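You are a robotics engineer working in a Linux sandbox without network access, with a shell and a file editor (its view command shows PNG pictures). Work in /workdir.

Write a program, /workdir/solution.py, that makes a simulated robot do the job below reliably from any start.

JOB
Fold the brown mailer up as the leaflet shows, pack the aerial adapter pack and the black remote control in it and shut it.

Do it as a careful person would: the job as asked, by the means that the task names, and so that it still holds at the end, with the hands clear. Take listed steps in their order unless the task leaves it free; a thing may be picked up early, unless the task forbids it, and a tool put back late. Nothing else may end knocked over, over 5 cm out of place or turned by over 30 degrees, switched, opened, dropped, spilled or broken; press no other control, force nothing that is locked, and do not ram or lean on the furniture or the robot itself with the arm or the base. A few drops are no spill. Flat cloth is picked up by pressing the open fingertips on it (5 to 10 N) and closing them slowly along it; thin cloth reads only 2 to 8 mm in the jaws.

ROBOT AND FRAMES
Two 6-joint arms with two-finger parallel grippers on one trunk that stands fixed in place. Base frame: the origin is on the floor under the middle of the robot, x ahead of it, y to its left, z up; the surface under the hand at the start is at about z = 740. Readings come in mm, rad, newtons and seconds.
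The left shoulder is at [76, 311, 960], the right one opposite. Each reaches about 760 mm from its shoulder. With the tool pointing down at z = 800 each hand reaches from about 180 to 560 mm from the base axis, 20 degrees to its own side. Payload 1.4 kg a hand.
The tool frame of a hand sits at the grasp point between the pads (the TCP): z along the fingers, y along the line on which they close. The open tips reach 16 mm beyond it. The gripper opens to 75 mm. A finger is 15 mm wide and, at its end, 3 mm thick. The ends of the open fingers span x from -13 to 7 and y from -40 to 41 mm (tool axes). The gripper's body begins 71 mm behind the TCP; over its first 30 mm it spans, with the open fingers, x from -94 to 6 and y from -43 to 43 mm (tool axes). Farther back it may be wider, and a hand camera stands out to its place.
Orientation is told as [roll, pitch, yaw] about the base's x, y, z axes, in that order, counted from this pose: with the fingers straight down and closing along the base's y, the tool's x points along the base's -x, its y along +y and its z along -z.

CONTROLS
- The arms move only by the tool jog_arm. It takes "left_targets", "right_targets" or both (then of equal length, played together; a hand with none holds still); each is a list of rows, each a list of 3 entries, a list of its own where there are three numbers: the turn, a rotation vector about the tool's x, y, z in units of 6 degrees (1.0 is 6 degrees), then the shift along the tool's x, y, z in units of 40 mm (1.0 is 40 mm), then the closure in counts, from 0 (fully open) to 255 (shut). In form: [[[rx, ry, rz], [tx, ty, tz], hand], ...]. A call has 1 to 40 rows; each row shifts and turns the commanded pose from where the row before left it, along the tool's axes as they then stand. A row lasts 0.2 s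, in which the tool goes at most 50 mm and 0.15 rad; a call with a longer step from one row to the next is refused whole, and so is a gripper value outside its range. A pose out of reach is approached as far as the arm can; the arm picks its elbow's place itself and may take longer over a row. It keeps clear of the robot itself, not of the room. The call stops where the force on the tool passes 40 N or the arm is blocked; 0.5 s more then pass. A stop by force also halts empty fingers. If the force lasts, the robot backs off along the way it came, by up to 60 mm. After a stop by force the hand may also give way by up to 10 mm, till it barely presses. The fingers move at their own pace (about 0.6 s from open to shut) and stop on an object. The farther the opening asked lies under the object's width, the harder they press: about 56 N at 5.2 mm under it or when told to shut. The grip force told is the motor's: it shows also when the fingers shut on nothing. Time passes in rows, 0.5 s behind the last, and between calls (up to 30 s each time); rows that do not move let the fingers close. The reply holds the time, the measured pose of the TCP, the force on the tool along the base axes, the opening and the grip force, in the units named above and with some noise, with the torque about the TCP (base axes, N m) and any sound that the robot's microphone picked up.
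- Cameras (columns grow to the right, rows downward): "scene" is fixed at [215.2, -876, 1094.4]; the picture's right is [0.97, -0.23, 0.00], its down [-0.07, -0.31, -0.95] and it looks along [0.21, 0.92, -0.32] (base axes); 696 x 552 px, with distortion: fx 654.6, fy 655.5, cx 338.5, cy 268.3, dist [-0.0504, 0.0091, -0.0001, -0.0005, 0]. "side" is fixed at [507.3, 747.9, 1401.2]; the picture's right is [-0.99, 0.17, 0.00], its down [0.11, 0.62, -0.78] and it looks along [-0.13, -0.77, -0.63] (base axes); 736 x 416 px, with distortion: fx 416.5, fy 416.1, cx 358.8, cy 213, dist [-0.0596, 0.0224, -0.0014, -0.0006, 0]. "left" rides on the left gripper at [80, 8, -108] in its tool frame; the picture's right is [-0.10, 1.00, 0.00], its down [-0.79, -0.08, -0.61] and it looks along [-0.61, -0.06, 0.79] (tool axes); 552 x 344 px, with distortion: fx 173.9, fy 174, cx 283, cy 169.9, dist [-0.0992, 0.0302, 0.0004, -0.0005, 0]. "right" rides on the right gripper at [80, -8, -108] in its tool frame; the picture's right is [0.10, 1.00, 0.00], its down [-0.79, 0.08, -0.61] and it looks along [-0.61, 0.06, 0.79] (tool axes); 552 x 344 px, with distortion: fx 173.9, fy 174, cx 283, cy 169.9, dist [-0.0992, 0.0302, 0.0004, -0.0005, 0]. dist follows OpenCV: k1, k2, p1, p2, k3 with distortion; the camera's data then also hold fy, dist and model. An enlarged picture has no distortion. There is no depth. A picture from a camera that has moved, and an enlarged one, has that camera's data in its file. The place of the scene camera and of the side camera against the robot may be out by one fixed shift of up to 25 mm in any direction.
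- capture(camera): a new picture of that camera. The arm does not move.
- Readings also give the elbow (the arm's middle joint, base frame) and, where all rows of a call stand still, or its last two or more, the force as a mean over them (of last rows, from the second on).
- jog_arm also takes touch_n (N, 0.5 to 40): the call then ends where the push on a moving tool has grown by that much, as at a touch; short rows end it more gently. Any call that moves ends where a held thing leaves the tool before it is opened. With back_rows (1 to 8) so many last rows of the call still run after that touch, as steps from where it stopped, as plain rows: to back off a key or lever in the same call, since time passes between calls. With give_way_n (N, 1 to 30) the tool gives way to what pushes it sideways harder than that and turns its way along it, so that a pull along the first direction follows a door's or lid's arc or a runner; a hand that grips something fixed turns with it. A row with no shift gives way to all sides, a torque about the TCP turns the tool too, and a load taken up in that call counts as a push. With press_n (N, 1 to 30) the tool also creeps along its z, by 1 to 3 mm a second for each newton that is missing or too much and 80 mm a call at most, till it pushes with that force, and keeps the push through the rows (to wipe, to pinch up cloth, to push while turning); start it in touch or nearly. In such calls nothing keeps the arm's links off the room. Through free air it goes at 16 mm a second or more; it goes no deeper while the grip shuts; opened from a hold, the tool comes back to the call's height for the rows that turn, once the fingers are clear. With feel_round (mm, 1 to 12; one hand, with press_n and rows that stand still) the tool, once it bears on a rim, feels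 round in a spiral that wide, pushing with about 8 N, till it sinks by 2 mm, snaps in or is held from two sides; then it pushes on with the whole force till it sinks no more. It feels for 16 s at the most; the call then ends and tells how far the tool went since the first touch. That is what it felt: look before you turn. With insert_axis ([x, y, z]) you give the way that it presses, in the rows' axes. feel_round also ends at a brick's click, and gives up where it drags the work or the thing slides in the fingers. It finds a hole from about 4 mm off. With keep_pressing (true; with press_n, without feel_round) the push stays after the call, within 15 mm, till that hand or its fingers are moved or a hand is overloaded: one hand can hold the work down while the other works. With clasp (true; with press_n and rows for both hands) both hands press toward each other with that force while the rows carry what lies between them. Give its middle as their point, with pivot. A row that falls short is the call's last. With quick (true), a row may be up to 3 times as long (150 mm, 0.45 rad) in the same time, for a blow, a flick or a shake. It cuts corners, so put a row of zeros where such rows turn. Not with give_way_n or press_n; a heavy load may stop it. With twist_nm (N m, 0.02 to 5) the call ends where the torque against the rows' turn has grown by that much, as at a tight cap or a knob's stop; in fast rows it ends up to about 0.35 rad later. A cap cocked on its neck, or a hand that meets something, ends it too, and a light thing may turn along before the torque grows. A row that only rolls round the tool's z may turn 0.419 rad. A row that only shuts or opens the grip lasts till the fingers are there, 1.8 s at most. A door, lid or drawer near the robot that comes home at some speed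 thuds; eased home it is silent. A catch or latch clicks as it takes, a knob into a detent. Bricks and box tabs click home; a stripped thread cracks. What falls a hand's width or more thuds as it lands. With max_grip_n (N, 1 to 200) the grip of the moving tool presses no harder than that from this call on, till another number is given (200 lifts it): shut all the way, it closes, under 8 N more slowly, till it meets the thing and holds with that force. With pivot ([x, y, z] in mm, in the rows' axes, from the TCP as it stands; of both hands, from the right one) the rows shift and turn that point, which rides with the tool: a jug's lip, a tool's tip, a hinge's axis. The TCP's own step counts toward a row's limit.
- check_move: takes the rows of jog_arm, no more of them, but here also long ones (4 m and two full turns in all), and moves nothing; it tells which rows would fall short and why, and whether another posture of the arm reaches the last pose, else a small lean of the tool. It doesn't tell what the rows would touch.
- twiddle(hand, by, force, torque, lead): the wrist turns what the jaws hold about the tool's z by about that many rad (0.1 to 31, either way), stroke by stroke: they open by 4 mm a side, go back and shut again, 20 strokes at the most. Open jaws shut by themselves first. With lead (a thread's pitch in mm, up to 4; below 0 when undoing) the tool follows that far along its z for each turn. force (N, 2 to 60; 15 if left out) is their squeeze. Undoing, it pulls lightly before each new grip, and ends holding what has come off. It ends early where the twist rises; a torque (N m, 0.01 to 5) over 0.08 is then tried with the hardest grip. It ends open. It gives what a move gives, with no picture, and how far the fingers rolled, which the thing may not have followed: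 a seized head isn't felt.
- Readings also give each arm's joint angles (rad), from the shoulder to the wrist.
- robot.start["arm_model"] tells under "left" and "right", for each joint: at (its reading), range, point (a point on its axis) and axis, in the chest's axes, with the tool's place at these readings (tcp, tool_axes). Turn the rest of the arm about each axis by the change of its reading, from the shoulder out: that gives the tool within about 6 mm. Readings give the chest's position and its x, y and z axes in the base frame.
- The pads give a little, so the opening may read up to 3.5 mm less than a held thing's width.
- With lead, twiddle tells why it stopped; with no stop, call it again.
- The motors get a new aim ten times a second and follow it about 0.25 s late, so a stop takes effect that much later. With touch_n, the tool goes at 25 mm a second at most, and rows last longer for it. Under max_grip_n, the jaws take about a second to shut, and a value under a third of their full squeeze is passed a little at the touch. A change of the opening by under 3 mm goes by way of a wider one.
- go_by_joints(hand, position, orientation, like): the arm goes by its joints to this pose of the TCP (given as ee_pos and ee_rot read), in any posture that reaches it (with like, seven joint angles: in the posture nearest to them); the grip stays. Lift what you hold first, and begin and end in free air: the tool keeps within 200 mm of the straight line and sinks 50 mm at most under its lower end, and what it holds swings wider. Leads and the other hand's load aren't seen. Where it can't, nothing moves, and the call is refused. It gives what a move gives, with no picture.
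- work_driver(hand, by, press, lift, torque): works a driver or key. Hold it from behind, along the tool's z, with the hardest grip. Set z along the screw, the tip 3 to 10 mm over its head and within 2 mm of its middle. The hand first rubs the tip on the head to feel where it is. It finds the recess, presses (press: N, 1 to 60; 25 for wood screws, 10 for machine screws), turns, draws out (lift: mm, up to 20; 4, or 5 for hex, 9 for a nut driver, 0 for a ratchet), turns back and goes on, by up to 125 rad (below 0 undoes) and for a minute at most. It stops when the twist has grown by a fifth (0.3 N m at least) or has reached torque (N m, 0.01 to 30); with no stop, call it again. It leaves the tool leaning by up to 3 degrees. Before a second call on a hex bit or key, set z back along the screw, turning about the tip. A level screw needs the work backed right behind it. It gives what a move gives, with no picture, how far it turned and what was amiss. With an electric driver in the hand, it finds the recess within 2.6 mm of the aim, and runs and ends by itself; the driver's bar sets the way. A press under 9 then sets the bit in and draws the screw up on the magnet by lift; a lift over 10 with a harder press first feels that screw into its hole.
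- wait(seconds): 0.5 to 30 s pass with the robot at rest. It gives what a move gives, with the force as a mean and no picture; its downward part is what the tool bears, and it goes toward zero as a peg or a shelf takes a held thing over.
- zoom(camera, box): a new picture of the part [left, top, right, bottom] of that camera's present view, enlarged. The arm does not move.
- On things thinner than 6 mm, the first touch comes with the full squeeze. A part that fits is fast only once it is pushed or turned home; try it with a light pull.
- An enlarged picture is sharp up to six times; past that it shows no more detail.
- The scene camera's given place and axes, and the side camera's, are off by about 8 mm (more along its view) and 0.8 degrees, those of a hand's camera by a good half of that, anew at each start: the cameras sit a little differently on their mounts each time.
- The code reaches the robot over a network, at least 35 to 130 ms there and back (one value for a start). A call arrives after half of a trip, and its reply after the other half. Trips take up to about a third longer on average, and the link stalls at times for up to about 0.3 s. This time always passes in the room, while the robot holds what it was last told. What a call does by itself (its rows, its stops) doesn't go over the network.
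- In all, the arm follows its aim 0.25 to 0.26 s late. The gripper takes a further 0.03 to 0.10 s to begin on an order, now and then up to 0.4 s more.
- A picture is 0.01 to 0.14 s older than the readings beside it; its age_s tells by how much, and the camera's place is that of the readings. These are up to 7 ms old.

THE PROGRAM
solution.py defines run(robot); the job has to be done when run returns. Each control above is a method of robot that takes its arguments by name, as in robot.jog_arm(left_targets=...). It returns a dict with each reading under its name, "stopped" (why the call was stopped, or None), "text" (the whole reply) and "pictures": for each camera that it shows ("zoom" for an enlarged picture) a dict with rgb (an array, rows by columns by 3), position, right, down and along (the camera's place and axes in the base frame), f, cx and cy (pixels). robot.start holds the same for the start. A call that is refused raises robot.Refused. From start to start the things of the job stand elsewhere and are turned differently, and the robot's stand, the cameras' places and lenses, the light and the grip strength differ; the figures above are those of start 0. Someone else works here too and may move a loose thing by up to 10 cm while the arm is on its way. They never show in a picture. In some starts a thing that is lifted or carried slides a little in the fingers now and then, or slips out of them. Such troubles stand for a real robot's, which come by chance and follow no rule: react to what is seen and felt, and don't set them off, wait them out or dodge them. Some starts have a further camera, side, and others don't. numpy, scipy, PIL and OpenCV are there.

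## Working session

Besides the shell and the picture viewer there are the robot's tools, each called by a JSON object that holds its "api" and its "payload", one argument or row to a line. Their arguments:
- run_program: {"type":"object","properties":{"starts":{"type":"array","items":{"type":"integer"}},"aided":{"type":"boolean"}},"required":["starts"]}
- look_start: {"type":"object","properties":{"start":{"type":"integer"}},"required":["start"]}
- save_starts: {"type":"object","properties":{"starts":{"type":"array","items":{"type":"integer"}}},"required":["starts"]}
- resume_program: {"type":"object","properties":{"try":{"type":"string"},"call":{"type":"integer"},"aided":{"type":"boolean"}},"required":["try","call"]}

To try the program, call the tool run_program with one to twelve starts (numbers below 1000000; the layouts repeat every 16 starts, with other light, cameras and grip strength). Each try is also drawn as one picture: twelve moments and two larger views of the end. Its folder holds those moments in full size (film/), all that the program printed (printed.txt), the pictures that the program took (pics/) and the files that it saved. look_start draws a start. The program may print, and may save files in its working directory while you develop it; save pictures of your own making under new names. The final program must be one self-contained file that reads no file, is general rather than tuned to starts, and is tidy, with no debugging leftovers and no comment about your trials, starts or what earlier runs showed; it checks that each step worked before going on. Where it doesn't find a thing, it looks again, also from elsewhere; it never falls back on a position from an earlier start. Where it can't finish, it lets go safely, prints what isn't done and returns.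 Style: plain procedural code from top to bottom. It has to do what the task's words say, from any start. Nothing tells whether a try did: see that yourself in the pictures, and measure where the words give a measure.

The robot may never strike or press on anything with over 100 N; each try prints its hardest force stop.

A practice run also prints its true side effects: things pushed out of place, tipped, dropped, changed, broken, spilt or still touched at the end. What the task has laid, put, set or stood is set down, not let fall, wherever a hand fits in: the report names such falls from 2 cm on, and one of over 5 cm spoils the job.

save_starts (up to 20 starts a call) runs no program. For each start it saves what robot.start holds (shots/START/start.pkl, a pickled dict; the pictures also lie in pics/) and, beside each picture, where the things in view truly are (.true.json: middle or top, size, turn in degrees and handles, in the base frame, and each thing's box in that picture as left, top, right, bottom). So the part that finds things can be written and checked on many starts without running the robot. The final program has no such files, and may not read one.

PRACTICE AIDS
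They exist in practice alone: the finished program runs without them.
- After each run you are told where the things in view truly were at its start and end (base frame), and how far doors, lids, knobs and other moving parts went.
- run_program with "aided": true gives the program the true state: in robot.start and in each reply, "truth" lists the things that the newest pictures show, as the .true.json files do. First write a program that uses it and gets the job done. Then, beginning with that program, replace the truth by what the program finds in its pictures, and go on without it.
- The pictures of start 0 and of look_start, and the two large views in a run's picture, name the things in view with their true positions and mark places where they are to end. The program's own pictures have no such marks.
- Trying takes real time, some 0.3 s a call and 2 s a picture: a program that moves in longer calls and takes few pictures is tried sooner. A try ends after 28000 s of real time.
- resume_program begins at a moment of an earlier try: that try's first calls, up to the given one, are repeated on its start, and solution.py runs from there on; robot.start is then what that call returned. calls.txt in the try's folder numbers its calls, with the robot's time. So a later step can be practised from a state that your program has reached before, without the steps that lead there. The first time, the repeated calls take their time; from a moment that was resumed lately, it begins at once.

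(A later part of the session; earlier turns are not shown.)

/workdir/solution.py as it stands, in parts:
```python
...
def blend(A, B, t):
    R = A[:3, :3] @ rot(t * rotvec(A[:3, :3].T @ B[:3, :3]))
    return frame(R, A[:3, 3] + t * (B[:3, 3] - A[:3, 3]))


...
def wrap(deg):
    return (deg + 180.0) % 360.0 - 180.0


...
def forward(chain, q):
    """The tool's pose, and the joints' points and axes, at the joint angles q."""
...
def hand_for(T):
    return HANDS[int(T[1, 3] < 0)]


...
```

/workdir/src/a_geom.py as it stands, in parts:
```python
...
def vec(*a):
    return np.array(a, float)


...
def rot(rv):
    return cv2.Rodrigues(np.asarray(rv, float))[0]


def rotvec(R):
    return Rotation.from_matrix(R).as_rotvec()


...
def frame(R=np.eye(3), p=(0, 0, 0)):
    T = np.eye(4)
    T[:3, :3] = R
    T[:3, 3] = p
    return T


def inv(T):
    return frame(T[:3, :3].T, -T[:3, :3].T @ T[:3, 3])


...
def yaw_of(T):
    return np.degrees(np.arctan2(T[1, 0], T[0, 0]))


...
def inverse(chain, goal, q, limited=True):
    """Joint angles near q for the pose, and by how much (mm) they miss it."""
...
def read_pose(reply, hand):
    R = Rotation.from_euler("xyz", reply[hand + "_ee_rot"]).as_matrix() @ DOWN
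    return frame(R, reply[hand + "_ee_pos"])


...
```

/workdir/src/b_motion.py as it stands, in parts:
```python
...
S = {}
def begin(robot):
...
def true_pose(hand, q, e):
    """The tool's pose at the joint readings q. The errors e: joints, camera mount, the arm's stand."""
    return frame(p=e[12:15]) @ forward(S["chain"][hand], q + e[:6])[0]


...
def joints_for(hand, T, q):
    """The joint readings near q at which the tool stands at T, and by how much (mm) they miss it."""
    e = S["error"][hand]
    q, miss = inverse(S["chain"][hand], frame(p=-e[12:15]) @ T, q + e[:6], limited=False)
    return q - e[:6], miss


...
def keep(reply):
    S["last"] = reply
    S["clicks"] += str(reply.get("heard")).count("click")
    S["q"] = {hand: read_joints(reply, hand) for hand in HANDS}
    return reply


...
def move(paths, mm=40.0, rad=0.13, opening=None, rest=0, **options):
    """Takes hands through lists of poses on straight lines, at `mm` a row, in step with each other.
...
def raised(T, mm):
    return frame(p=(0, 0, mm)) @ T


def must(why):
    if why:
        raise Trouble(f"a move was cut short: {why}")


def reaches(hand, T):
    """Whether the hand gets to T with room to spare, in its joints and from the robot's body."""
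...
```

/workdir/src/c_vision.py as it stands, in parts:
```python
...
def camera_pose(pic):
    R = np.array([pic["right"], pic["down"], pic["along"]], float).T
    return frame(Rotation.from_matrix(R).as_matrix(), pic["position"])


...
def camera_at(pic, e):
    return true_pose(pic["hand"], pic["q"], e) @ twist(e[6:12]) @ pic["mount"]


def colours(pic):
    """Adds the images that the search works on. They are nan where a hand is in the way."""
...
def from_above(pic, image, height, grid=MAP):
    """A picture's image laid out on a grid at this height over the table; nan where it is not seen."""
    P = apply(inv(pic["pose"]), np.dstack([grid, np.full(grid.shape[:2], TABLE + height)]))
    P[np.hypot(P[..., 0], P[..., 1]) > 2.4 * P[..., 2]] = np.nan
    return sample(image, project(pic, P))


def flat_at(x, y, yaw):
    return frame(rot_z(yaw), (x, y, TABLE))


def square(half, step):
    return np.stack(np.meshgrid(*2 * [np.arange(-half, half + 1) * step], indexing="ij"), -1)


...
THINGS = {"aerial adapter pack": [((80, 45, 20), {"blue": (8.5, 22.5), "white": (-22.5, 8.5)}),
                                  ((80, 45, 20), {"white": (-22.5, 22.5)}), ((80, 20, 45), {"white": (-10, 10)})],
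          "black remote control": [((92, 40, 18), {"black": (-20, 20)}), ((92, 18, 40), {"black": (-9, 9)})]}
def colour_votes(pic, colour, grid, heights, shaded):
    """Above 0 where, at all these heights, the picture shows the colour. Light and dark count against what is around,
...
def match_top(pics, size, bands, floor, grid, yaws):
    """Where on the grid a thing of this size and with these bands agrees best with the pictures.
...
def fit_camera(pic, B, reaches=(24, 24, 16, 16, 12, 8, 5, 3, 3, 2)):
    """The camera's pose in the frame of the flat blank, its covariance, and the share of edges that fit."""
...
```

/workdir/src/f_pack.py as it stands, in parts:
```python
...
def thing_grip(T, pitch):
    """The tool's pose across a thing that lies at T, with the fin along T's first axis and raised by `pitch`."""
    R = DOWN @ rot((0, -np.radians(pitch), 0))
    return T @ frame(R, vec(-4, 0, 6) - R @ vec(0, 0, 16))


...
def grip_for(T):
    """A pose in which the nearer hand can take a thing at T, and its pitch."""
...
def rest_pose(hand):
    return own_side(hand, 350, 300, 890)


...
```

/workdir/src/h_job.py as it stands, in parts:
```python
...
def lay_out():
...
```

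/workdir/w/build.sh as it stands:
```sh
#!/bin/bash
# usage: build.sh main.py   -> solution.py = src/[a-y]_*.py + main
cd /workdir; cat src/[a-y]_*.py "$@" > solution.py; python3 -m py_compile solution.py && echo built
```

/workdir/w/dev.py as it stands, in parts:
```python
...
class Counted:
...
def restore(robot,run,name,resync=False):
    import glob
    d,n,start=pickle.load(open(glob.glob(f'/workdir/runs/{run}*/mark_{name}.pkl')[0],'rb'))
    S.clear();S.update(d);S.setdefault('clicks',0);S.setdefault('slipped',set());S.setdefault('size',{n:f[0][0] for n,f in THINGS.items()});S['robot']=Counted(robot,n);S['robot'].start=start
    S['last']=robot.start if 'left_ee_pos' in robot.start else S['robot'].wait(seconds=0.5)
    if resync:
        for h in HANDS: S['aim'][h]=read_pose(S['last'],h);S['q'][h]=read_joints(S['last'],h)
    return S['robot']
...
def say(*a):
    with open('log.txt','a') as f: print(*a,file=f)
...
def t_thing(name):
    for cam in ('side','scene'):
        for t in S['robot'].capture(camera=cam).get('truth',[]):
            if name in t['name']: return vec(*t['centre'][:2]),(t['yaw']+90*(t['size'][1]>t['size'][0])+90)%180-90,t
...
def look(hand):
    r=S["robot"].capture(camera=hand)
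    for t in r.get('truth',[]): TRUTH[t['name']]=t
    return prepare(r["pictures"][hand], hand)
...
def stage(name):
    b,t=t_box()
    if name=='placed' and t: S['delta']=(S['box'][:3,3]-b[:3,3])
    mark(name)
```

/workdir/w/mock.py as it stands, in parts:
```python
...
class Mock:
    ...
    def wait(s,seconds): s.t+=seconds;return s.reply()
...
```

```bash
cd /workdir && cat src/b_motion.py && sed -n 1,140p src/d_steps.py
```

```text
# ---------------------------------------------------------------- moving
# Poses are true ones unless they are called aims: an aim is what the arm has to be told, and would read.


class Trouble(Exception):
    """A step did not work and the job cannot go on."""


S = {}


def begin(robot):
    S.clear()
    S.update(robot=robot, last=robot.start, aim={}, grip={}, chain={}, error={}, usual={}, q={},
             loaded=None, clicks=0, angles={}, sightings=[], places=[], things={}, size={}, slipped=set())
    for hand in HANDS:
        S["chain"][hand] = arm_chain(robot.start, hand)
        S["aim"][hand] = read_pose(robot.start, hand)
        S["q"][hand] = read_joints(robot.start, hand)
        S["grip"][hand] = 0
        S["error"][hand] = np.zeros(15)
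        S["usual"][hand] = inverse(S["chain"][hand], own_side(hand, 350, 150, 800), S["q"][hand])[0]


def true_pose(hand, q, e):
    """The tool's pose at the joint readings q. The errors e: joints, camera mount, the arm's stand."""
    return frame(p=e[12:15]) @ forward(S["chain"][hand], q + e[:6])[0]


def where(hand):
    q = read_joints(S["last"], hand)
    return true_pose(hand, q, S["error"][hand]) @ inv(forward(S["chain"][hand], q)[0]) @ read_pose(S["last"], hand)


def fingertip(hand):
    return apply(where(hand), (0, 0, 16))


def aimed(hand):
    q = inverse(S["chain"][hand], S["aim"][hand], S["q"][hand], limited=False)[0]
    return true_pose(hand, q, S["error"][hand])


def joints_for(hand, T, q):
    """The joint readings near q at which the tool stands at T, and by how much (mm) they miss it."""
    e = S["error"][hand]
    q, miss = inverse(S["chain"][hand], frame(p=-e[12:15]) @ T, q + e[:6], limited=False)
    return q - e[:6], miss


def within_range(hand, q):
    low, high = S["chain"][hand]["range"].T
    return np.clip(q, low + 0.02, high - 0.02)


def room_from_body(T):
    """How much nearer to the robot the tool could be before its camera or its palm met the base."""
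    camera, palm = apply(T, (88, 0, -120)), apply(T, [(x, y, -80) for x in (-94, 6) for y in (-43, 43)])
    return min(camera[0] - 183 + 2 * max(0, camera[2] - 875), (palm[:, 0] - 165 + 2 * np.maximum(0, palm[:, 2] - 900)).min())


def aims_for(hand, poses):
    q, out = S["q"][hand], []
    for T in poses:
        q, miss = joints_for(hand, T, q)
        if miss + 40 * np.abs(q - within_range(hand, q)).max() > 3:
            raise Trouble(f"the {hand} hand does not reach {np.round(T[:3, 3])}")
        aim = forward(S["chain"][hand], within_range(hand, q))[0]
        out.append(frame(p=(max(0, -room_from_body(aim)), 0, 0)) @ aim)
    return out


STIFFNESS = vec(70, 70, 56, 9.2, 9.5, 9.2) * 1000


def pressing(hand, T, force, point=(0, 0, 16), most=0.15):
    """The pose to ask of the soft arm so that it stands at T and exerts this force (N) with a point of the tool.
    No large joint is asked to give way by more than `most` (rad): the arm would count as blocked."""
    q = joints_for(hand, T, S["q"][hand])[0]
    P, points, axes = forward(S["chain"][hand], q)
    give = np.cross(axes, apply(P, point) - points) @ np.asarray(force, float) / STIFFNESS
    return true_pose(hand, q + give * most / max(most, np.abs(give[:3]).max()), S["error"][hand])


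def counts(opening):
    return int(np.clip(round(255 * (1 - opening / 75.0)), 0, 255))


def row_between(A, B, grip):
    D = inv(A) @ B
    return [(rotvec(D[:3, :3]) / np.radians(6)).tolist(), (D[:3, 3] / 40).tolist(), int(grip)]


def pieces(A, B, mm, rad):
    d, a = gap(A, B)
    return max(1, int(np.ceil(max(d / mm, a / rad))))


def keep(reply):
    S["last"] = reply
    S["clicks"] += str(reply.get("heard")).count("click")
    S["q"] = {hand: read_joints(reply, hand) for hand in HANDS}
    return reply


def stay(hand):
    """A stop leaves the arm's aim unknown, so this sets it to where the arm stands."""
    position, orientation, joints = (list(S["last"][hand + k]) for k in ("_ee_pos", "_ee_rot", "_joint angles"))
    S["aim"][hand] = read_pose(S["last"], hand)
    with suppress(S["robot"].Refused):
        keep(S["robot"].go_by_joints(hand=hand, position=position, orientation=orientation, like=joints))


def send(aims, grips=None, jolts=1, **options):
    """Plays equally long lists of aims (one a row) on one hand or both. Returns why it ended early, or None.
    A stop slackens both arms, so a hand that only holds takes up its aim again. Both hands go on where it was only
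    card giving way between the jaws, and after as many other stops as `jolts` allows."""
    n, done, grips = len(next(iter(aims.values()))), 0, grips or {}
    while done < n:
        before, rows = dict(S["aim"]), {hand + "_targets": [] for hand in aims}
        for i in range(done, min(n, done + 40)):
            for hand, poses in aims.items():
                S["grip"][hand] = grips[hand][min(i, len(grips[hand]) - 1)] if hand in grips else S["grip"][hand]
                rows[hand + "_targets"].append(row_between(S["aim"][hand], poses[i], S["grip"][hand]))
                S["aim"][hand] = poses[i]
        reply = keep(S["robot"].jog_arm(**rows, **options))
        why = reply["stopped"]
        for hand in HANDS:
            short = [v for k, v in reply.items() if k.startswith(hand + " hand out of reach")]
            if reply["stopped"] or short:
                stay(hand)
                why = why or short[0]
        if not why:
            done += 40
            continue
        say("   stop:", why[:110], "clicks", S["clicks"])
        jolts -= "held thing left" not in why
        slack = not S["loaded"] and jolts >= 0 and re.search(r"stopped in row (\d+)", why)
        wanted = {hand: before[hand] for hand in HANDS if hand not in aims}
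        if slack:
            done += int(slack[1])
            wanted.update({hand: aims[hand][min(done, n) - 1] for hand in aims})
            S["grip"].update({hand: grips[hand][min(done, len(grips[hand])) - 1] for hand in grips})
        m = max([pieces(S["aim"][hand], T, 15, 0.1) for hand, T in wanted.items()], default=0)
        back = {hand: [blend(S["aim"][hand], T, (j + 1) / m) for j in range(m)] for hand, T in wanted.items()}
        again = m > (not slack) and send(back, jolts=0)
        if again or not slack:
            return again or why
    return None


def move(paths, mm=40.0, rad=0.13, opening=None, rest=0, **options):
    """Takes hands through lists of poses on straight lines, at `mm` a row, in step with each other.
    An opening is one number, or one for each pose."""
    at = {hand: aimed(hand) for hand in paths}
    poses, grips = {hand: [] for hand in paths}, {hand: [] for hand in opening or {}}
    for i in range(max(len(p) for p in paths.values())):
        to = {hand: p[min(i, len(p) - 1)] for hand, p in paths.items()}
        n = max(pieces(at[hand], to[hand], mm, rad) for hand in paths)
        for hand in paths:
            poses[hand] += [blend(at[hand], to[hand], (j + 1) / n) for j in range(n)]
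        for hand in grips:
            span = [opening[hand]] * 2 if np.isscalar(opening[hand]) else (opening[hand][max(i - 1, 0)], opening[hand][i])
            grips[hand] += [counts(x) for x in np.linspace(*span, n + 1)[:-1]]
        at = to
    return send({hand: aims_for(hand, poses[hand] + rest * poses[hand][-1:]) for hand in paths}, grips, **options)


def jaws(hand, opening, rows=2, **options):
    """Opens or shuts a hand that stands still. Returns the opening that it reads then."""
    send({hand: rows * [S["aim"][hand]]}, {hand: [counts(opening)]}, **options)
    return S["last"][hand + "_width"]


def tool(p, yaw=0.0, lean=0.0, toward=0.0):
    """A tool pose: fin toward `yaw`, the fingers leaning by `lean` so that they point toward `toward`."""
    t = np.radians(toward)
    return frame(rot(np.radians(lean) * vec(np.sin(t), -np.cos(t), 0)) @ rot_z(yaw) @ DOWN, p)


def own_side(hand, x, out, z, yaw=0.0, lean=0.0, toward=90.0):
    """A pose on the hand's own side; its angles count from straight ahead toward the other hand."""
    s = SIDE[hand]
    return tool((x, s * out, z), -s * yaw, lean, -s * toward)


def raised(T, mm):
    return frame(p=(0, 0, mm)) @ T


def must(why):
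    if why:
        raise Trouble(f"a move was cut short: {why}")


def reaches(hand, T):
    """Whether the hand gets to T with room to spare, in its joints and from the robot's body."""
    chain, q = S["chain"][hand], S["usual"][hand]
    usual = forward(chain, q)[0]
    for t in (0.3, 0.6, 1.0):
        q, miss = joints_for(hand, blend(usual, T, t), q)
    room = np.abs(q - chain["range"].mean(1)) < np.ptp(chain["range"], axis=1) / 2 - 0.15
    return miss < 1 and room.all() and room_from_body(T) > 10 and forward(chain, q)[1][4, 0] > 195

# ---------------------------------------------------------------- finding and placing the blank

BLANK_MIDDLE = vec(0, 45, 0)
SURVEY = [(300, 330, 970, 0), (400, 170, 970, 0), (410, 135, 940, 90)]
GAUGING = [(330, 150, 820, 90), (380, 130, 810, 0, 60), (400, 110, 800, 0, 25, 0), (380, 110, 800, 90, 45)]


def both_look(*pose, opening=75):
    must(move({hand: [own_side(hand, *pose)] for hand in HANDS}, opening={hand: opening for hand in HANDS}, rest=1))
    return [look(hand) for hand in HANDS]


def find_blank(pics):
    B, match = spot_blank(pics)
    S["places"].append(vec(*B[:2, 3], yaw_of(B)))
    if match < 0.35 or not sight_blank(pics):
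        raise Trouble("the flat mailer was not found")


def follow_blank():
    """Finds the flat blank again, near its last place or else anywhere."""
    pics = both_look(350, 140, 900)
    B = search_mailer(pics, S["box"], {}, {})[0]
    S["places"].append(vec(*B[:2, 3], yaw_of(B)))
    if not sight_blank(pics):
        find_blank(pics + both_look(*SURVEY[0]))


def survey():
    """Finds the blank and gauges the arms on its outline. That counts only if it has lain still meanwhile."""
    for _ in range(3):
        S.update(sightings=[], places=[], error={hand: np.zeros(15) for hand in HANDS})
        pics = [pic for pose in SURVEY for pic in both_look(*pose)]
        find_blank(pics)
        for pose in GAUGING:
            sight_blank(both_look(*pose))
        follow_blank()
        mm, rad = gap(S["box"], flat_at(*S["places"][0])); say("survey", len(S["sightings"]), round(mm, 1), round(rad, 3), np.sqrt(np.mean(S["dbg"] ** 2)).round(2))
        if mm < 7 and rad < 0.04:
            break
    for pic in pics:
        pic["pose"] = camera_at(pic, S["error"][pic["hand"]])
    return pics


def leaflet_foot(pics):
    """How far ahead the leaflet's stand begins."""
    votes = []
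    for pic in pics:
        light, warmth = (from_above(pic, pic[k], 0) for k in ("light", "warmth"))
        bare = (np.abs(warmth) < 0.08) & (np.abs(MAP[..., 0] - 470) < 130) & (np.abs(MAP[..., 1]) < 400)
        if bare.sum() > 200:
            votes.append(np.maximum(light / np.median(light[bare]) - 1.18, warmth - 0.25).clip(-0.1, 0.1))
    blank = on_blank((MAP - S["box"][:2, 3]) @ S["box"][:2, :2]).astype(np.uint8)
    printed = ((mean_vote(votes) > 0) & (MAP[..., 0] > 560) & (np.abs(MAP[..., 1]) < 200)
               & (cv2.dilate(blank, np.ones((7, 7))) == 0))
    parts = cv2.connectedComponentsWithStats(printed.astype(np.uint8))[2][1:]
    return min([MAP[top, 0, 0] for _, top, width, _, _ in parts if width * MAP_STEP > 80], default=620.0)


def drag_path(A, B, far):
    """Places for the blank from A to B on which it stays short of x = far."""
    far = max(far, apply(A, BLANK_EDGE)[:, 0].max())
    path = []
    for t in np.linspace(0, 1, 25):
        T = blend(A @ frame(p=BLANK_MIDDLE), B @ frame(p=BLANK_MIDDLE), t) @ frame(p=-BLANK_MIDDLE)
        T[0, 3] -= max(0, apply(T, BLANK_EDGE)[:, 0].max() - far)
        path.append(T)
    return path


def drag_spots(hand, path, far):
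    """The points of the blank that the hand can follow along the path."""
    grid = np.stack(np.meshgrid(np.arange(-210, 211, 15.0), np.arange(-105, 271, 15.0)), -1).reshape(-1, 2)
    ring = 16 * np.array([(np.cos(a), np.sin(a)) for a in np.arange(8) * np.pi / 4])
    grid = grid[on_blank(grid[:, None] + ring).all(1)]
    grid = np.c_[grid, np.zeros(len(grid))]
    x, y, _ = np.array([apply(T, grid) for T in path]).transpose(2, 0, 1)
    reach = np.hypot(x - 76, y - 311 * SIDE[hand])
    return grid[((x > 285) & (reach > 230) & (reach < 450) & (x < far - 70)).all(0)]


def drag_plan(goal, far):
    """A path toward the goal, and the points by which the hands lead the blank along it: two, as far apart as can be.
    Where both hands don't get to the blank, the nearer one draws it closer by its middle."""
    path = drag_path(S["box"], goal, far)
    while len(path) > 2:
        left, right = (drag_spots(hand, path, far) for hand in HANDS)
        apart = np.min([apply(T, left)[:, None, 1] - apply(T, right)[:, 1] for T in path], 0)
        if apart.size and apart.max() > 125:
            i, j = np.unravel_index(apart.argmax(), apart.shape)
            return path, {"left": left[i], "right": right[j]}
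        path = path[:-2]
    middle = apply(S["box"], BLANK_MIDDLE)
    path = [frame(p=t * (apply(goal, BLANK_MIDDLE) - middle)) @ S["box"] for t in np.linspace(0, 0.6, 13)]
    hand = HANDS[int(middle[1] < 0)]
    spots = drag_spots(hand, path, far)
    if not len(spots):
        raise Trouble("the flat mailer lies out of reach")
    return path, {hand: spots[np.linalg.norm(spots - BLANK_MIDDLE, axis=1).argmin()]}


def drag_pass(path, grips):
    def tips(T, hand):
        x, y, z = apply(T, grips[hand])
        return own_side(hand, x, SIDE[hand] * y, z + CARD, 0, 20) @ frame(p=(0, 0, -16))

    def poses(hand):
        track = np.array([apply(T, grips[hand]) for T in path])
        way = np.gradient(track, axis=0) * len(track)
        pull = 0.55 * way / np.maximum(12, np.linalg.norm(way, axis=1))[:, None] - (0, 0, 1)
        first, last = tips(path[0], hand), tips(path[-1], hand)
        return ([raised(first, 10), first, pressing(hand, first, (0, 0, -13))]
                + [pressing(hand, tips(T, hand), 13 * f) for T, f in zip(path, pull)][::2]
                + [pressing(hand, last, 13 * pull[-1]), last, raised(last, 30)])
    ready = {hand: [raised(tips(path[0], hand), 50) if hand in grips else own_side(hand, 330, 300, 960)] for hand in HANDS}
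    must(move(ready, opening={hand: 0 for hand in HANDS}))
    if move({hand: poses(hand) for hand in grips}, mm=14, jolts=0):
        must(move({hand: [raised(where(hand), 40)] for hand in grips}, mm=20))


def drag_blank(goal, far):
    """Slides the flat blank to its working place under the fingertips."""
    for _ in range(7):
        follow_blank(); note("blank", goal)
        d, a = gap(S["box"], goal)
        if d < 16 and a < 0.1:
            return
        path, grips = drag_plan(goal, far)
        drag_pass(path, grips)
        S["box"] = path[-1]; note(f"dragged {len(path)}")
    raise Trouble("the flat mailer could not be slid into place")


def relocate(doubts=None):
    """Looks at the mailer from both sides and fits its place anew. Of the angles listed for a crease in `doubts`,
    it finds the right one. Returns the angles of the creases, and the pictures."""
    pics = both_look(385, 215, 925, opening=0)
    B, angles = search_mailer(pics, S["box"], S["angles"], doubts or {})
```

```bash
cd /workdir && cat > w/f7.py <<'EOF'
def main(robot):
    robot=Counted(robot);begin(robot)
    lay_out();stage('lay_out')
    for n in THINGS: say(n,t_thing(n)[:2])
EOF
w/build.sh w/dev.py w/f7.py
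```

```text
built
```

{"api": "run_program", "payload": {
  "starts": [138],
  "aided": true
}}

```text
start 138: the program ran to its end; ended at 62 s after 42 calls; force stops 0; side effects: none; picture: runs/110_start138/film.png
truly, at the start (base frame, mm): brown mailer middle [457.0, -85.0, 741.0], turned -66.0 degrees; aerial adapter pack middle [386.0, -381.0, 750.0], turned -29.0 degrees; brown mailer inside top [461.0, -83.0, 743.0], turned -66.0 degrees; black remote control middle [559.0, 201.0, 749.0], turned -6.0 degrees; brown mailer right front ear middle [426.0, -225.0, 741.0], turned to -0.0 degrees (shut 90.0, open 0.0); brown mailer front wall middle [377.0, -121.0, 741.0], turned to 0.0 degrees (shut 90.0, open 0.0); brown mailer right outer wall middle [509.0, -199.0, 741.0], turned to -0.0 degrees (shut 90.0, open 0.0); brown mailer right wall top middle [523.0, -231.0, 741.0], turned to 0.0 degrees (shut 90.0, open 0.0); brown mailer right inner wall middle [537.0, -262.0, 741.0], turned to 0.0 degrees (shut 90.0, open 0.0); brown mailer left front ear middle [331.0, -16.0, 741.0], turned to -0.0 degrees (shut 90.0, open 0.0); brown mailer right back ear middle [583.0, -154.0, 741.0], turned to 0.0 degrees (shut 90.0, open 0.0); brown mailer left outer wall middle [406.0, 29.0, 741.0], turned to -0.0 degrees (shut 90.0, open 0.0); brown mailer back wall middle [537.0, -49.0, 741.0], turned to -0.0 degrees (shut 90.0, open 0.0); brown mailer left wall top middle [391.0, 61.0, 741.0], turned to 0.0 degrees (shut 90.0, open 0.0); brown mailer left inner wall middle [377.0, 92.0, 741.0], turned to 0.0 degrees (shut 90.0, open 0.0); brown mailer left back ear middle [489.0, 56.0, 741.0], turned to 0.0 degrees (shut 90.0, open 0.0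)
truly, at the end (base frame, mm): brown mailer middle [457.0, -85.0, 741.0], turned -66.0 degrees; aerial adapter pack middle [403.0, -426.0, 750.0], turned 0.0 degrees; brown mailer inside top [461.0, -83.0, 743.0], turned -66.0 degrees; black remote control middle [418.0, 424.0, 749.0], turned 90.0 degrees; brown mailer right front ear middle [426.0, -225.0, 741.0], turned to -0.0 degrees (shut 90.0, open 0.0); brown mailer front wall middle [377.0, -121.0, 741.0], turned to 0.0 degrees (shut 90.0, open 0.0); brown mailer right wall top middle [523.0, -231.0, 741.0], turned to 0.0 degrees (shut 90.0, open 0.0); brown mailer right outer wall middle [509.0, -199.0, 741.0], turned to -0.0 degrees (shut 90.0, open 0.0); brown mailer right inner wall middle [537.0, -262.0, 741.0], turned to 0.0 degrees (shut 90.0, open 0.0); brown mailer left inner wall middle [377.0, 92.0, 741.0], turned to 0.0 degrees (shut 90.0, open 0.0); brown mailer left wall top middle [391.0, 61.0, 741.0], turned to 0.0 degrees (shut 90.0, open 0.0); brown mailer left outer wall middle [406.0, 29.0, 741.0], turned to -0.0 degrees (shut 90.0, open 0.0); brown mailer right back ear middle [583.0, -154.0, 741.0], turned to 0.0 degrees (shut 90.0, open 0.0); brown mailer left back ear middle [489.0, 56.0, 741.0], turned to 0.0 degrees (shut 90.0, open 0.0); brown mailer left front ear middle [331.0, -16.0, 741.0], turned to -0.0 degrees (shut 90.0, open 0.0); brown mailer left lid wing middle [573.0, 83.0, 741.0], turned to 0.0 degrees (shut 90.0, open 0.0)
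truly, parts that move: brown mailer right front ear turns from 90 (shut) to 0 (open) degrees: -0 at the start, -0 to -0 on the way, -0 at the end; brown mailer front wall turns from 90 (shut) to 0 (open) degrees: 0 at the start, 0 to 0 on the way, 0 at the end; brown mailer right outer wall turns from 90 (shut) to 0 (open) degrees: -0 at the start, -0 to -0 on the way, -0 at the end; brown mailer right wall top turns from 90 (shut) to 0 (open) degrees: 0 at the start, 0 to 0 on the way, 0 at the end; brown mailer right inner wall turns from 90 (shut) to 0 (open) degrees: 0 at the start, 0 to 0 on the way, 0 at the end; brown mailer left front ear turns from 90 (shut) to 0 (open) degrees: -0 at the start, -0 to -0 on the way, -0 at the end; brown mailer right back ear turns from 90 (shut) to 0 (open) degrees: 0 at the start, 0 to 0 on the way, 0 at the end; brown mailer left outer wall turns from 90 (shut) to 0 (open) degrees: -0 at the start, -0 to -0 on the way, -0 at the end
```

```bash
cd /workdir && cp w/final_v4.py solution.py && cmp solution.py w/final_v4.py && ls runs | tail -3 && cat runs/110_start138/log.txt | cut -c1-220 && ls runs/110_start138 && diff -r src src_bak_109 && echo same
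```

```text
109_start146
109_start147
110_start138
survey 16 0.4 0.0 0.55
surveyed t=25 L[-245  -7 143]F[-1 -1 -1]w75g0 R[10 -121 143]F[0 -1 -1]w75g0 off3,-0,0,z0,t0 
foot 756.0
THING aerial [ 386. -381.] [0.87] (array([-3.1, -0.6]), -1)
taken t=35 R[240 -189  8]F[0 0 0]w44g30 off3,-0,0,z0,t0 
parked t=40 R[289 -193  8]F[-1 0 0]w70g0 off3,-0,0,z0,t0 
THING black  [559. 201.] [0.84] (array([13. ,  0.4]), -2)
taken t=52 L[-232 217  8]F[1 1 0]w40g30 R[156 -186 136]F[0 -1 0]w70g0 off3,-0,0,z0,t0 
parked t=60 L[-487 156  12]F[1 0 0]w65g0 off3,-0,0,z0,t0 
MARK lay_out call 40
aerial adapter pack (array([ 403., -426.]), 0.0)
black remote control (array([418., 424.]), 0.0)
MARK end call 42
calls.txt
d_survey_01_.pkl
d_thing_02_hover.pkl
d_thing_03_hover.pkl
film
film.png
log.txt
mark_end.pkl
mark_lay_out.pkl
pics
printed.txt
solution.py
same
```

```bash
cd /workdir && cat > w/t27.py <<'EOF'
import pickle,sys,glob,json
from PIL import Image
for f in sorted(glob.glob('/workdir/src/[a-y]_*.py')): exec(open(f).read())
A,R=THINGS
d=pickle.load(open('runs/110_start138/d_thing_03_hover.pkl','rb'));S.update(d['S']);S.update(sightings=[1],size={},slipped=set(),things={})
p0=d['pics'][0]
def load(n):
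    j=json.load(open(f'runs/109_start138/pics/{n}_left.json'));j['rgb']=np.array(Image.open(f'runs/109_start138/pics/{n}_left.png').convert('RGB'))
    T=camera_pose(j)@inv(p0['mount']);q,miss=inverse(S['chain']['left'],T,p0['q'],limited=False)
    j.update(hand='left',q=q,mount=p0['mount'],hands={'left':(true_pose('left',q,S['error']['left']),75)});j['pose']=camera_at(j,S['error']['left'])
    return colours(j)
if __name__=='__main__':
  ims=[]
  for n in ('041','044','050','056','062','068'):
    p=load(n);near=flat_at(647,204,90)
    size,bands=THINGS[R][0]
    T=match_top([p],size,bands,0,square(45,4.0)+near[:2,3],range(0,360,10))[0]
    T,sc=match_top([p],size,bands,0,square(85,1.0)+T[:2,3],yaw_of(T)+np.arange(-10,11,2))
    H=p['hands']['left'][0]
    print(n,'cam',p['pose'][:3,3].round(),'tcp',H[:3,3].round(),'tilt',round(np.degrees(np.arccos(-H[2,2]))),'found',T[:2,3].round(),round(yaw_of(T)),round(float(sc),2))
    g=square(110,1.0)+near[:2,3]
    top=np.nan_to_num(from_above(p,p['rgb'].astype(np.float32),18,g)).astype(np.uint8)
    v=colour_votes(p,'black',g,18*vec(.1,.9),False)
    ims.append(np.vstack([top,np.dstack(3*[np.nan_to_num(v*127+128,nan=128).astype(np.uint8)])]))
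  Image.fromarray(np.hstack(ims)).save('w/m.png')
EOF
python3 w/t27.py
```

```text
041 cam [578. 341. 870.] tcp [561. 217. 824.] tilt 33 found [640. 215.] 90 0.9
044 cam [588. 359. 810.] tcp [625. 232. 796.] tilt 47 found [613. 245.] 98 0.45
050 cam [592. 332. 820.] tcp [625. 203. 807.] tilt 47 found [611. 256.] 98 0.44
056 cam [591. 336. 820.] tcp [624. 207. 807.] tilt 47 found [610. 260.] 100 0.43
062 cam [591. 335. 822.] tcp [624. 206. 808.] tilt 47 found [613. 255.] 100 0.47
068 cam [590. 334. 809.] tcp [623. 205. 795.] tilt 47 found [613. 238.] 84 0.38
```

View /workdir/w/m.png

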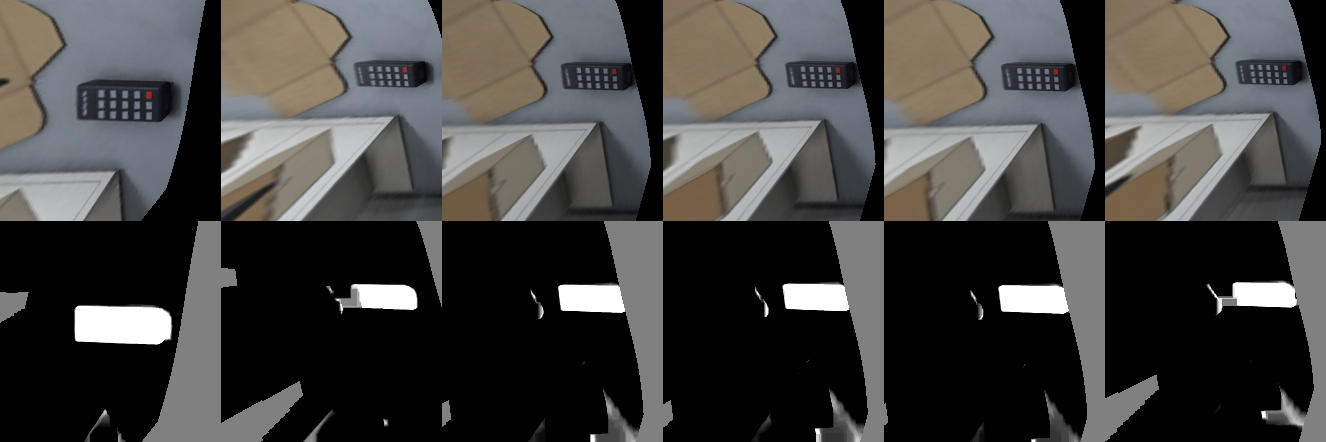

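```bash
cd /workdir && cat > w/t28.py <<'EOF'
exec(open('/workdir/w/t27.py').read().split("if __name__")[0])
np.set_printoptions(precision=2,suppress=True,linewidth=200)
B=d['box'];print('err',np.degrees(S['error']['left'][:6]),S['error']['left'][6:]);print('range',S['chain']['left']['range'].T)
for n in ('041','044','050','056','062','068'):
    p=load(n);P0=p['pose'].copy();best=None
    for dz in (-10,0,10,20,30):
        for dp in (-8,-4,0,4,8):
            p['pose']=raised(P0,dz)@frame(rot((np.radians(dp),0,0)))
            C,cov,share=fit_camera(p,B)
            if best is None or share>best[0]: best=(share,C,cov)
    W=B@best[1];D=inv(P0)@W
    print(n,'q',p['q'],'share',round(best[0],2),'dpos',W[:3,3]-P0[:3,3],'drot(base)',np.degrees(P0[:3,:3]@rotvec(D[:3,:3])),'sd',np.sqrt(np.diag(best[2]))[:3])
print('aided hover q',p0['q'])
for T in (flat_at(647,204,90),flat_at(640,215,90),flat_at(630,230,90)):
    g,pitch=grip_for(T);print(pitch,g[:3,3],joints_for('left',raised(g,60),p0['q']))
EOF
python3 w/t28.py; sed -n 1,200p src/a_geom.py | grep -n "def inverse" -A22
```

```text
err [ 0.19 -0.51  0.45 -3.33  0.35 -2.54] [  1.69   2.28   1.    -0.01   0.     0.   -10.81   1.42   0.38]
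range [[-2.58 -1.54  0.03 -1.54  0.03 -2.06]
 [ 3.02  2.06  3.05  1.54  3.11  2.06]]
041 q [ 0.06  1.18  0.65  1.37  0.99 -1.53] share 0.73 dpos [ 0.5  -0.02  4.69] drot(base) [-0.08 -1.42  0.11] sd [2.11 1.04 1.08]
044 q [-0.04  1.36  0.48  1.07  0.79 -1.06] share 0.65 dpos [16.12  0.39 24.52] drot(base) [ 0.2  -4.84 -0.01] sd [2.22 1.   1.55]
050 q [ 0.02  1.34  0.46  1.08  0.79 -1.04] share 0.65 dpos [16.07 -0.41 24.78] drot(base) [-0.06 -4.84  0.  ] sd [1.78 0.96 1.28]
056 q [ 0.01  1.34  0.48  1.08  0.79 -1.06] share 0.65 dpos [15.92 -0.4  26.28] drot(base) [-0.03 -5.29  0.04] sd [1.81 0.97 1.29]
062 q [ 0.01  1.34  0.47  1.09  0.79 -1.06] share 0.64 dpos [15.62 -0.15 23.97] drot(base) [-0.   -4.7  -0.01] sd [1.84 0.97 1.31]
068 q [ 0.01  1.37  0.46  1.08  0.79 -1.06] share 0.65 dpos [18.23 -0.84 27.1 ] drot(base) [-0.02 -5.3  -0.02] sd [1.92 0.94 1.34]
aided hover q [ 0.06  1.18  0.66  1.37  0.99 -1.53]
164:def inverse(chain, goal, q, limited=True):
165-    """Joint angles near q for the pose, and by how much (mm) they miss it."""
166-    q = np.array(q, float)
167-    for _ in range(60):
168-        T, points, axes = forward(chain, q)
169-        e = np.r_[goal[:3, 3] - T[:3, 3], 200 * rotvec(goal[:3, :3] @ T[:3, :3].T)]
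170-        if np.linalg.norm(e) < 0.02:
171-            break
172-        J = np.vstack([np.cross(axes, T[:3, 3] - points).T, 200 * axes.T])
173-        step = np.linalg.solve(J.T @ J + 20 * np.eye(6), J.T @ e)
174-        q += step * min(1.0, 0.4 / np.abs(step).max())
175-        if limited:
176-            q = np.clip(q, chain["range"][:, 0], chain["range"][:, 1])
177-    return q, np.linalg.norm(e)
178-
179-
180-def read_pose(reply, hand):
181-    R = Rotation.from_euler("xyz", reply[hand + "_ee_rot"]).as_matrix() @ DOWN
182-    return frame(R, reply[hand + "_ee_pos"])
183-
184-
185-def read_joints(reply, hand):
186-    return np.array(reply[hand + "_joint angles"])[JOINTS]Traceback (most recent call last):
  File "/workdir/w/t28.py", line 15, in <module>
    g,pitch=grip_for(T);print(pitch,g[:3,3],joints_for('left',raised(g,60),p0['q']))
            ~~~~~~~~^^^
  File "<string>", line 27, in grip_for
Trouble: a thing to be packed lies out of reach
```

```bash
cd /workdir && cat > w/f8.py <<'EOF'
def probe(label,hand,T):
    for w in (0,2):
        if w: keep(S['robot'].wait(seconds=w))
        p=look(hand);P0=p['pose'].copy();best=None
        for dz in (0,12,24):
            for dp in (-4,0,4):
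                p['pose']=raised(P0,dz)@frame(rot((np.radians(dp),0,0)))
                C,cov,share=fit_camera(p,S['box'])
                if best is None or share>best[0]: best=(share,C)
        W=S['box']@best[1];D=inv(P0)@W
        qa=inverse(S['chain'][hand],S['aim'][hand],S['q'][hand],limited=False)[0]
        say(label,w,'read-aim',(read_pose(S['last'],hand)-S['aim'][hand])[:3,3],'q',np.round(100*S['q'][hand]).astype(int),'q-qa',np.round(100*(S['q'][hand]-qa)).astype(int),'F',S['last'][hand+'_wrist_force'],'sh',round(best[0],2),'true-est',W[:3,3]-P0[:3,3],np.degrees(P0[:3,:3]@rotvec(D[:3,:3])))
def main(robot):
    restore(robot,'110_start138','lay_out')
    h='left'
    for label,(x,y,yaw,pitch) in dict(a=(561,217,-96,33),b=(628,203,-80,48),c=(600,203,-80,48),d=(647,204,-11,33),e=(680,204,-11,33)).items():
        T=raised(thing_grip(flat_at(x,y,yaw),pitch),60)
        try:
            must(move({h:[rest_pose(h),T]},opening={h:75},rest=1));probe(label,h,T)
        except Trouble as e: say(label,e)
EOF
cat > w/t29.py <<'EOF'
exec(open('/workdir/w/t27.py').read().split("if __name__")[0])
np.set_printoptions(precision=2,suppress=True,linewidth=200)
for pitch in (15,33,45):
  for r in (480,520,560,600,640,680):
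    o=[]
    for a in (-30,-10,20):
        T=thing_grip(flat_at(76+r*np.cos(np.radians(a)),311+r*np.sin(np.radians(a)),a),pitch)
        q,m=joints_for('left',raised(T,15),p0['q']*[1,1,1,1,1,0]);o.append((reaches('left',T),round(q[2],2)))
    print(pitch,r,*o)
EOF
python3 w/t29.py; w/build.sh w/dev.py w/f8.py
```

```text
15 480 (np.True_, np.float64(1.22)) (np.True_, np.float64(1.16)) (np.True_, np.float64(1.13))
15 520 (np.True_, np.float64(0.81)) (np.True_, np.float64(0.72)) (np.True_, np.float64(0.66))
15 560 (np.False_, np.float64(0.35)) (np.False_, np.float64(-0.14)) (np.False_, np.float64(0.41))
15 600 (np.False_, np.float64(-0.13)) (np.False_, np.float64(-0.14)) (np.False_, np.float64(-0.03))
15 640 (np.False_, np.float64(-0.14)) (np.False_, np.float64(-0.14)) (np.False_, np.float64(-0.14))
15 680 (np.False_, np.float64(-0.14)) (np.False_, np.float64(-0.14)) (np.False_, np.float64(-0.14))
33 480 (np.True_, np.float64(1.75)) (np.True_, np.float64(1.72)) (np.True_, np.float64(1.7))
33 520 (np.True_, np.float64(1.51)) (np.True_, np.float64(1.47)) (np.True_, np.float64(1.45))
33 560 (np.True_, np.float64(1.22)) (np.True_, np.float64(1.17)) (np.True_, np.float64(1.14))
33 600 (np.True_, np.float64(0.82)) (np.True_, np.float64(0.74)) (np.True_, np.float64(0.68))
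33 640 (np.False_, np.float64(0.45)) (np.False_, np.float64(-0.14)) (np.False_, np.float64(0.42))
33 680 (np.False_, np.float64(0.07)) (np.False_, np.float64(-0.14)) (np.False_, np.float64(0.01))
45 480 (np.True_, np.float64(2.01)) (np.True_, np.float64(1.98)) (np.True_, np.float64(1.96))
45 520 (np.True_, np.float64(1.8)) (np.True_, np.float64(1.77)) (np.True_, np.float64(1.75))
45 560 (np.True_, np.float64(1.57)) (np.True_, np.float64(1.53)) (np.True_, np.float64(1.51))
45 600 (np.True_, np.float64(1.29)) (np.True_, np.float64(1.25)) (np.True_, np.float64(1.22))
45 640 (np.True_, np.float64(0.93)) (np.True_, np.float64(0.86)) (np.True_, np.float64(0.81))
45 680 (np.False_, np.float64(0.25)) (np.False_, np.float64(0.05)) (np.False_, np.float64(0.44))
built
```

{"api": "resume_program", "payload": {
  "try": "110_start138",
  "call": 40,
  "aided": true
}}

```text
start 138: the program ran to its end; ended at 95 s after 16 calls; force stops 0; side effects: none; picture: runs/111_start138/film.png
truly, at the start (base frame, mm): brown mailer middle [457.0, -85.0, 741.0], turned -66.0 degrees; aerial adapter pack middle [386.0, -381.0, 750.0], turned -29.0 degrees; brown mailer inside top [461.0, -83.0, 743.0], turned -66.0 degrees; black remote control middle [559.0, 201.0, 749.0], turned -6.0 degrees; brown mailer right front ear middle [426.0, -225.0, 741.0], turned to -0.0 degrees (shut 90.0, open 0.0); brown mailer front wall middle [377.0, -121.0, 741.0], turned to 0.0 degrees (shut 90.0, open 0.0); brown mailer right outer wall middle [509.0, -199.0, 741.0], turned to -0.0 degrees (shut 90.0, open 0.0); brown mailer right wall top middle [523.0, -231.0, 741.0], turned to 0.0 degrees (shut 90.0, open 0.0); brown mailer right inner wall middle [537.0, -262.0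, 741.0], turned to 0.0 degrees (shut 90.0, open 0.0); brown mailer left front ear middle [331.0, -16.0, 741.0], turned to -0.0 degrees (shut 90.0, open 0.0); brown mailer right back ear middle [583.0, -154.0, 741.0], turned to 0.0 degrees (shut 90.0, open 0.0); brown mailer left outer wall middle [406.0, 29.0, 741.0], turned to -0.0 degrees (shut 90.0, open 0.0); brown mailer back wall middle [537.0, -49.0, 741.0], turned to -0.0 degrees (shut 90.0, open 0.0); brown mailer left wall top middle [391.0, 61.0, 741.0], turned to 0.0 degrees (shut 90.0, open 0.0); brown mailer left inner wall middle [377.0, 92.0, 741.0], turned to 0.0 degrees (shut 90.0, open 0.0); brown mailer left back ear middle [489.0, 56.0, 741.0], turned to 0.0 degrees (shut 90.0, open 0.0)
truly, at the end (base frame, mm): brown mailer middle [457.0, -85.0, 741.0], turned -66.0 degrees; aerial adapter pack middle [403.0, -426.0, 750.0], turned 0.0 degrees; brown mailer inside top [461.0, -83.0, 743.0], turned -66.0 degrees; black remote control middle [418.0, 424.0, 749.0], turned 90.0 degrees; brown mailer left lid wing middle [573.0, 83.0, 741.0], turned to 0.0 degrees (shut 90.0, open 0.0); brown mailer right front ear middle [426.0, -225.0, 741.0], turned to -0.0 degrees (shut 90.0, open 0.0); brown mailer tuck flap middle [691.0, 21.0, 741.0], turned to -0.0 degrees (shut 90.0, open 0.0); brown mailer left back ear middle [489.0, 56.0, 741.0], turned to 0.0 degrees (shut 90.0, open 0.0); brown mailer lid middle [616.0, -13.0, 741.0], turned to -0.0 degrees (shut 90.0, open 0.0); brown mailer front wall middle [377.0, -121.0, 741.0], turned to 0.0 degrees (shut 90.0, open 0.0); brown mailer right wall top middle [523.0, -231.0, 741.0], turned to 0.0 degrees (shut 90.0, open 0.0); brown mailer right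 outer wall middle [509.0, -199.0, 741.0], turned to -0.0 degrees (shut 90.0, open 0.0); brown mailer right inner wall middle [537.0, -262.0, 741.0], turned to 0.0 degrees (shut 90.0, open 0.0); brown mailer back wall middle [537.0, -49.0, 741.0], turned to -0.0 degrees (shut 90.0, open 0.0); leaflet middle [840.0, -20.0, 873.0], turned -87.0 degrees; brown mailer left inner wall middle [377.0, 92.0, 741.0], turned to 0.0 degrees (shut 90.0, open 0.0)
truly, parts that move: brown mailer right front ear turns from 90 (shut) to 0 (open) degrees: -0 at the start, -0 to -0 on the way, -0 at the end; brown mailer front wall turns from 90 (shut) to 0 (open) degrees: 0 at the start, 0 to 0 on the way, 0 at the end; brown mailer right outer wall turns from 90 (shut) to 0 (open) degrees: -0 at the start, -0 to -0 on the way, -0 at the end; brown mailer right wall top turns from 90 (shut) to 0 (open) degrees: 0 at the start, 0 to 0 on the way, 0 at the end; brown mailer right inner wall turns from 90 (shut) to 0 (open) degrees: 0 at the start, 0 to 0 on the way, 0 at the end; brown mailer left front ear turns from 90 (shut) to 0 (open) degrees: -0 at the start, -0 to -0 on the way, -0 at the end; brown mailer right back ear turns from 90 (shut) to 0 (open) degrees: 0 at the start, 0 to 0 on the way, 0 at the end; brown mailer left outer wall turns from 90 (shut) to 0 (open) degrees: -0 at the start, -0 to -0 on the way, -0 at the end
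```

```bash
cd /workdir && cp w/final_v4.py solution.py; cat runs/111*/log.txt | cut -c1-260
```

```text
a 0 read-aim [-5.2  0.7 -6.1] q [   3  130   46  153   99 -161] q-qa [ 0  3 -4  4  0  0] F [4.3, 0.6, -0.5] sh 0.73 true-est [14.4 -0.6 25.1] [-0.2 -5.4  0.1]
a 2 read-aim [0.4 0.4 2.2] q [   3  126   49  149   99 -161] q-qa [ 0  0 -1  1  0  0] F [2.7, 0.8, 1.0] sh 0.69 true-est [-7.6  0.3 -2.4] [-0.  -0.2  0.1]
b the left hand does not reach [625. 219. 817.]
c 0 read-aim [-1.1 -1.5  0.3] q [  -2  124   63  117   74 -129] q-qa [ 1  1 -2  2  0  1] F [0.9, -0.4, 0.6] sh 0.68 true-est [5.  0.5 9.4] [ 0.  -2.3  0.1]
c 2 read-aim [-0.7 -1.5 -1.5] q [  -2  124   64  116   74 -129] q-qa [ 0  1 -1  1  0  1] F [3.4, 0.7, 0.4] sh 0.67 true-est [-4.8  0.2 -1.8] [ 0.  0. -0.]
d 0 read-aim [0.5 3.1 1. ] q [ 15 108  89  66 155   2] q-qa [ 0  1 -2  2  0  0] F [-5.7, 1.5, 0.9] sh 0.99 true-est [-3.5  1.5  0.8] [0.2 0.5 0.1]
d 2 read-aim [0.7 3.5 1.1] q [ 15 108  89  66 155   2] q-qa [-1  1 -2  2  0  0] F [-0.7, -0.4, 0.3] sh 0.99 true-est [-3.7  1.1  0.7] [0.2 0.6 0.1]
e 0 read-aim [ -8.2   1.9 -12.7] q [ 14 135  42  90 154   2] q-qa [ 0 -2  9 -3  0  1] F [4.3, -0.2, 0.0] sh 1.0 true-est [13.5 -1.9 22.6] [-0.6 -5.   0.1]
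e 2 read-aim [ -6.4   2.1 -12.6] q [ 14 134  44  88 154   2] q-qa [ 0 -3 11 -5  0  1] F [1.6, 0.3, -0.4] sh 1.0 true-est [-10.5   1.2  -2.4] [0.2 0.5 0.2]
MARK end call 56
```

```bash
cd /workdir && cmp solution.py w/final_v4.py; cat > w/t30.py <<'EOF'
exec(open('/workdir/w/t27.py').read().split("if __name__")[0])
from multiprocessing import Pool
from collections import Counter
np.set_printoptions(precision=2,suppress=True,linewidth=200)
items=[]
for s in range(16):
    got={}
    for f in glob.glob(f'shots/{s}/pics/*.true.json'):
        j=json.load(open(f))
        for t in (j if isinstance(j,list) else j.get('things',j.get('truth'))):
            if t['name'] in THINGS: got[t['name']]=(*t['centre'][:2],t['yaw']+90*(t['size'][1]>t['size'][0]))
    items+=list(got.values())
def how(a):
    T=flat_at(*a)
    try: g,pitch=grip_for(T)
    except Trouble: return (None,None,None)
    h=hand_for(T);q=S['usual'][h];u=forward(S['chain'][h],q)[0]
    for t in (.3,.6,1): q=joints_for(h,blend(u,raised(g,60),t),q)[0]
    return pitch,round(abs(wrap(2*(yaw_of(g)-a[2]))/2)),round(q[2],2)
if __name__=='__main__':
  rng=np.random.default_rng(0)
  moved=[]
  for x,y,w in items:
    for _ in range(15):
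        a,r=rng.uniform(0,6.28),rng.uniform(50,100);moved.append((x+r*np.cos(a),y+r*np.sin(a),w+rng.uniform(-15,15)))
  with Pool(4) as p: r0=p.map(how,items);r1=p.map(how,moved)
  for a,r in zip(items,r0): print(np.round(a),r)
  print(Counter(r[:2] for r in r1),sum(r[2] is not None and r[2]<.65 for r in r1),len(r1))
  for a,r in zip(moved,r1):
    if r[0] in(None,48): print(np.round(a),r[0],end='; ')
EOF
python3 w/t30.py
```

```text
[ 436. -421.   39.] (33, 0, np.float64(1.91))
[423. 341.  81.] (33, 0, np.float64(1.86))
[ 354. -286.  -69.] (33, 0, np.float64(2.26))
[441. 231. 238.] (33, 0, np.float64(1.82))
[ 335. -336.  -42.] (33, 0, np.float64(2.59))
[403. 321. -12.] (33, 0, np.float64(2.38))
[ 422. -440.  -89.] (33, 0, np.float64(1.86))
[381. 302.  13.] (33, 0, np.float64(2.47))
[ 338. -267. -152.] (33, 0, np.float64(2.63))
[282. 410.  62.] (33, 0, np.float64(2.65))
[ 400. -526.  163.] (33, 0, np.float64(2.1))
[489. 159. 197.] (33, 0, np.float64(1.79))
[ 312. -479.    7.] (0, 0, np.float64(1.92))
[257. 230.  27.] (-20, 0, np.float64(2.09))
[ 301. -244.  -54.] (33, 0, np.float64(2.49))
[293. 221. -58.] (33, 0, np.float64(2.64))
[ 444. -325.   -4.] (33, 0, np.float64(2.25))
[373. 340.  -1.] (33, 0, np.float64(2.5))
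[ 240. -448. -156.] (-20, 0, np.float64(2.11))
[331. 259. 121.] (33, 0, np.float64(2.46))
[ 386. -381.  -29.] (33, 0, np.float64(2.43))
[559. 201.  84.] (33, 10, np.float64(0.88))
[ 588. -366.  134.] (33, 0, np.float64(1.32))
[426. 299.  55.] (33, 0, np.float64(2.05))
[ 425. -437.   87.] (33, 0, np.float64(1.81))
[555. 219. 191.] (33, 0, np.float64(1.59))
[ 419. -401.   83.] (33, 0, np.float64(1.8))
[520. 355. 224.] (33, 0, np.float64(1.71))
[ 488. -237.   -8.] (33, 0, np.float64(2.02))
[441. 274. -15.] (33, 0, np.float64(2.22))
[ 283. -416.   65.] (33, 0, np.float64(2.28))
[354. 287.   6.] (33, 0, np.float64(2.58))
Counter({(33, 0): 378, (0, 0): 31, (15, 0): 31, (-20, 0): 26, (None, None): 6, (48, 0): 3, (-20, 20): 2, (48, 20): 2, (33, 20): 1}) 4 480
[164. 246.  26.] None; [ 163. -396. -158.] None; [ 163. -438. -162.] None; [619. 260.  81.] 48; [653. 229.  85.] None; [635. 171.  76.] None; [602. 119.  72.] None; [634. 239.  93.] 48; [ 648. -347.  121.] 48; [ 663. -346.  125.] 48; [ 674. -323.  123.] 48; 
```

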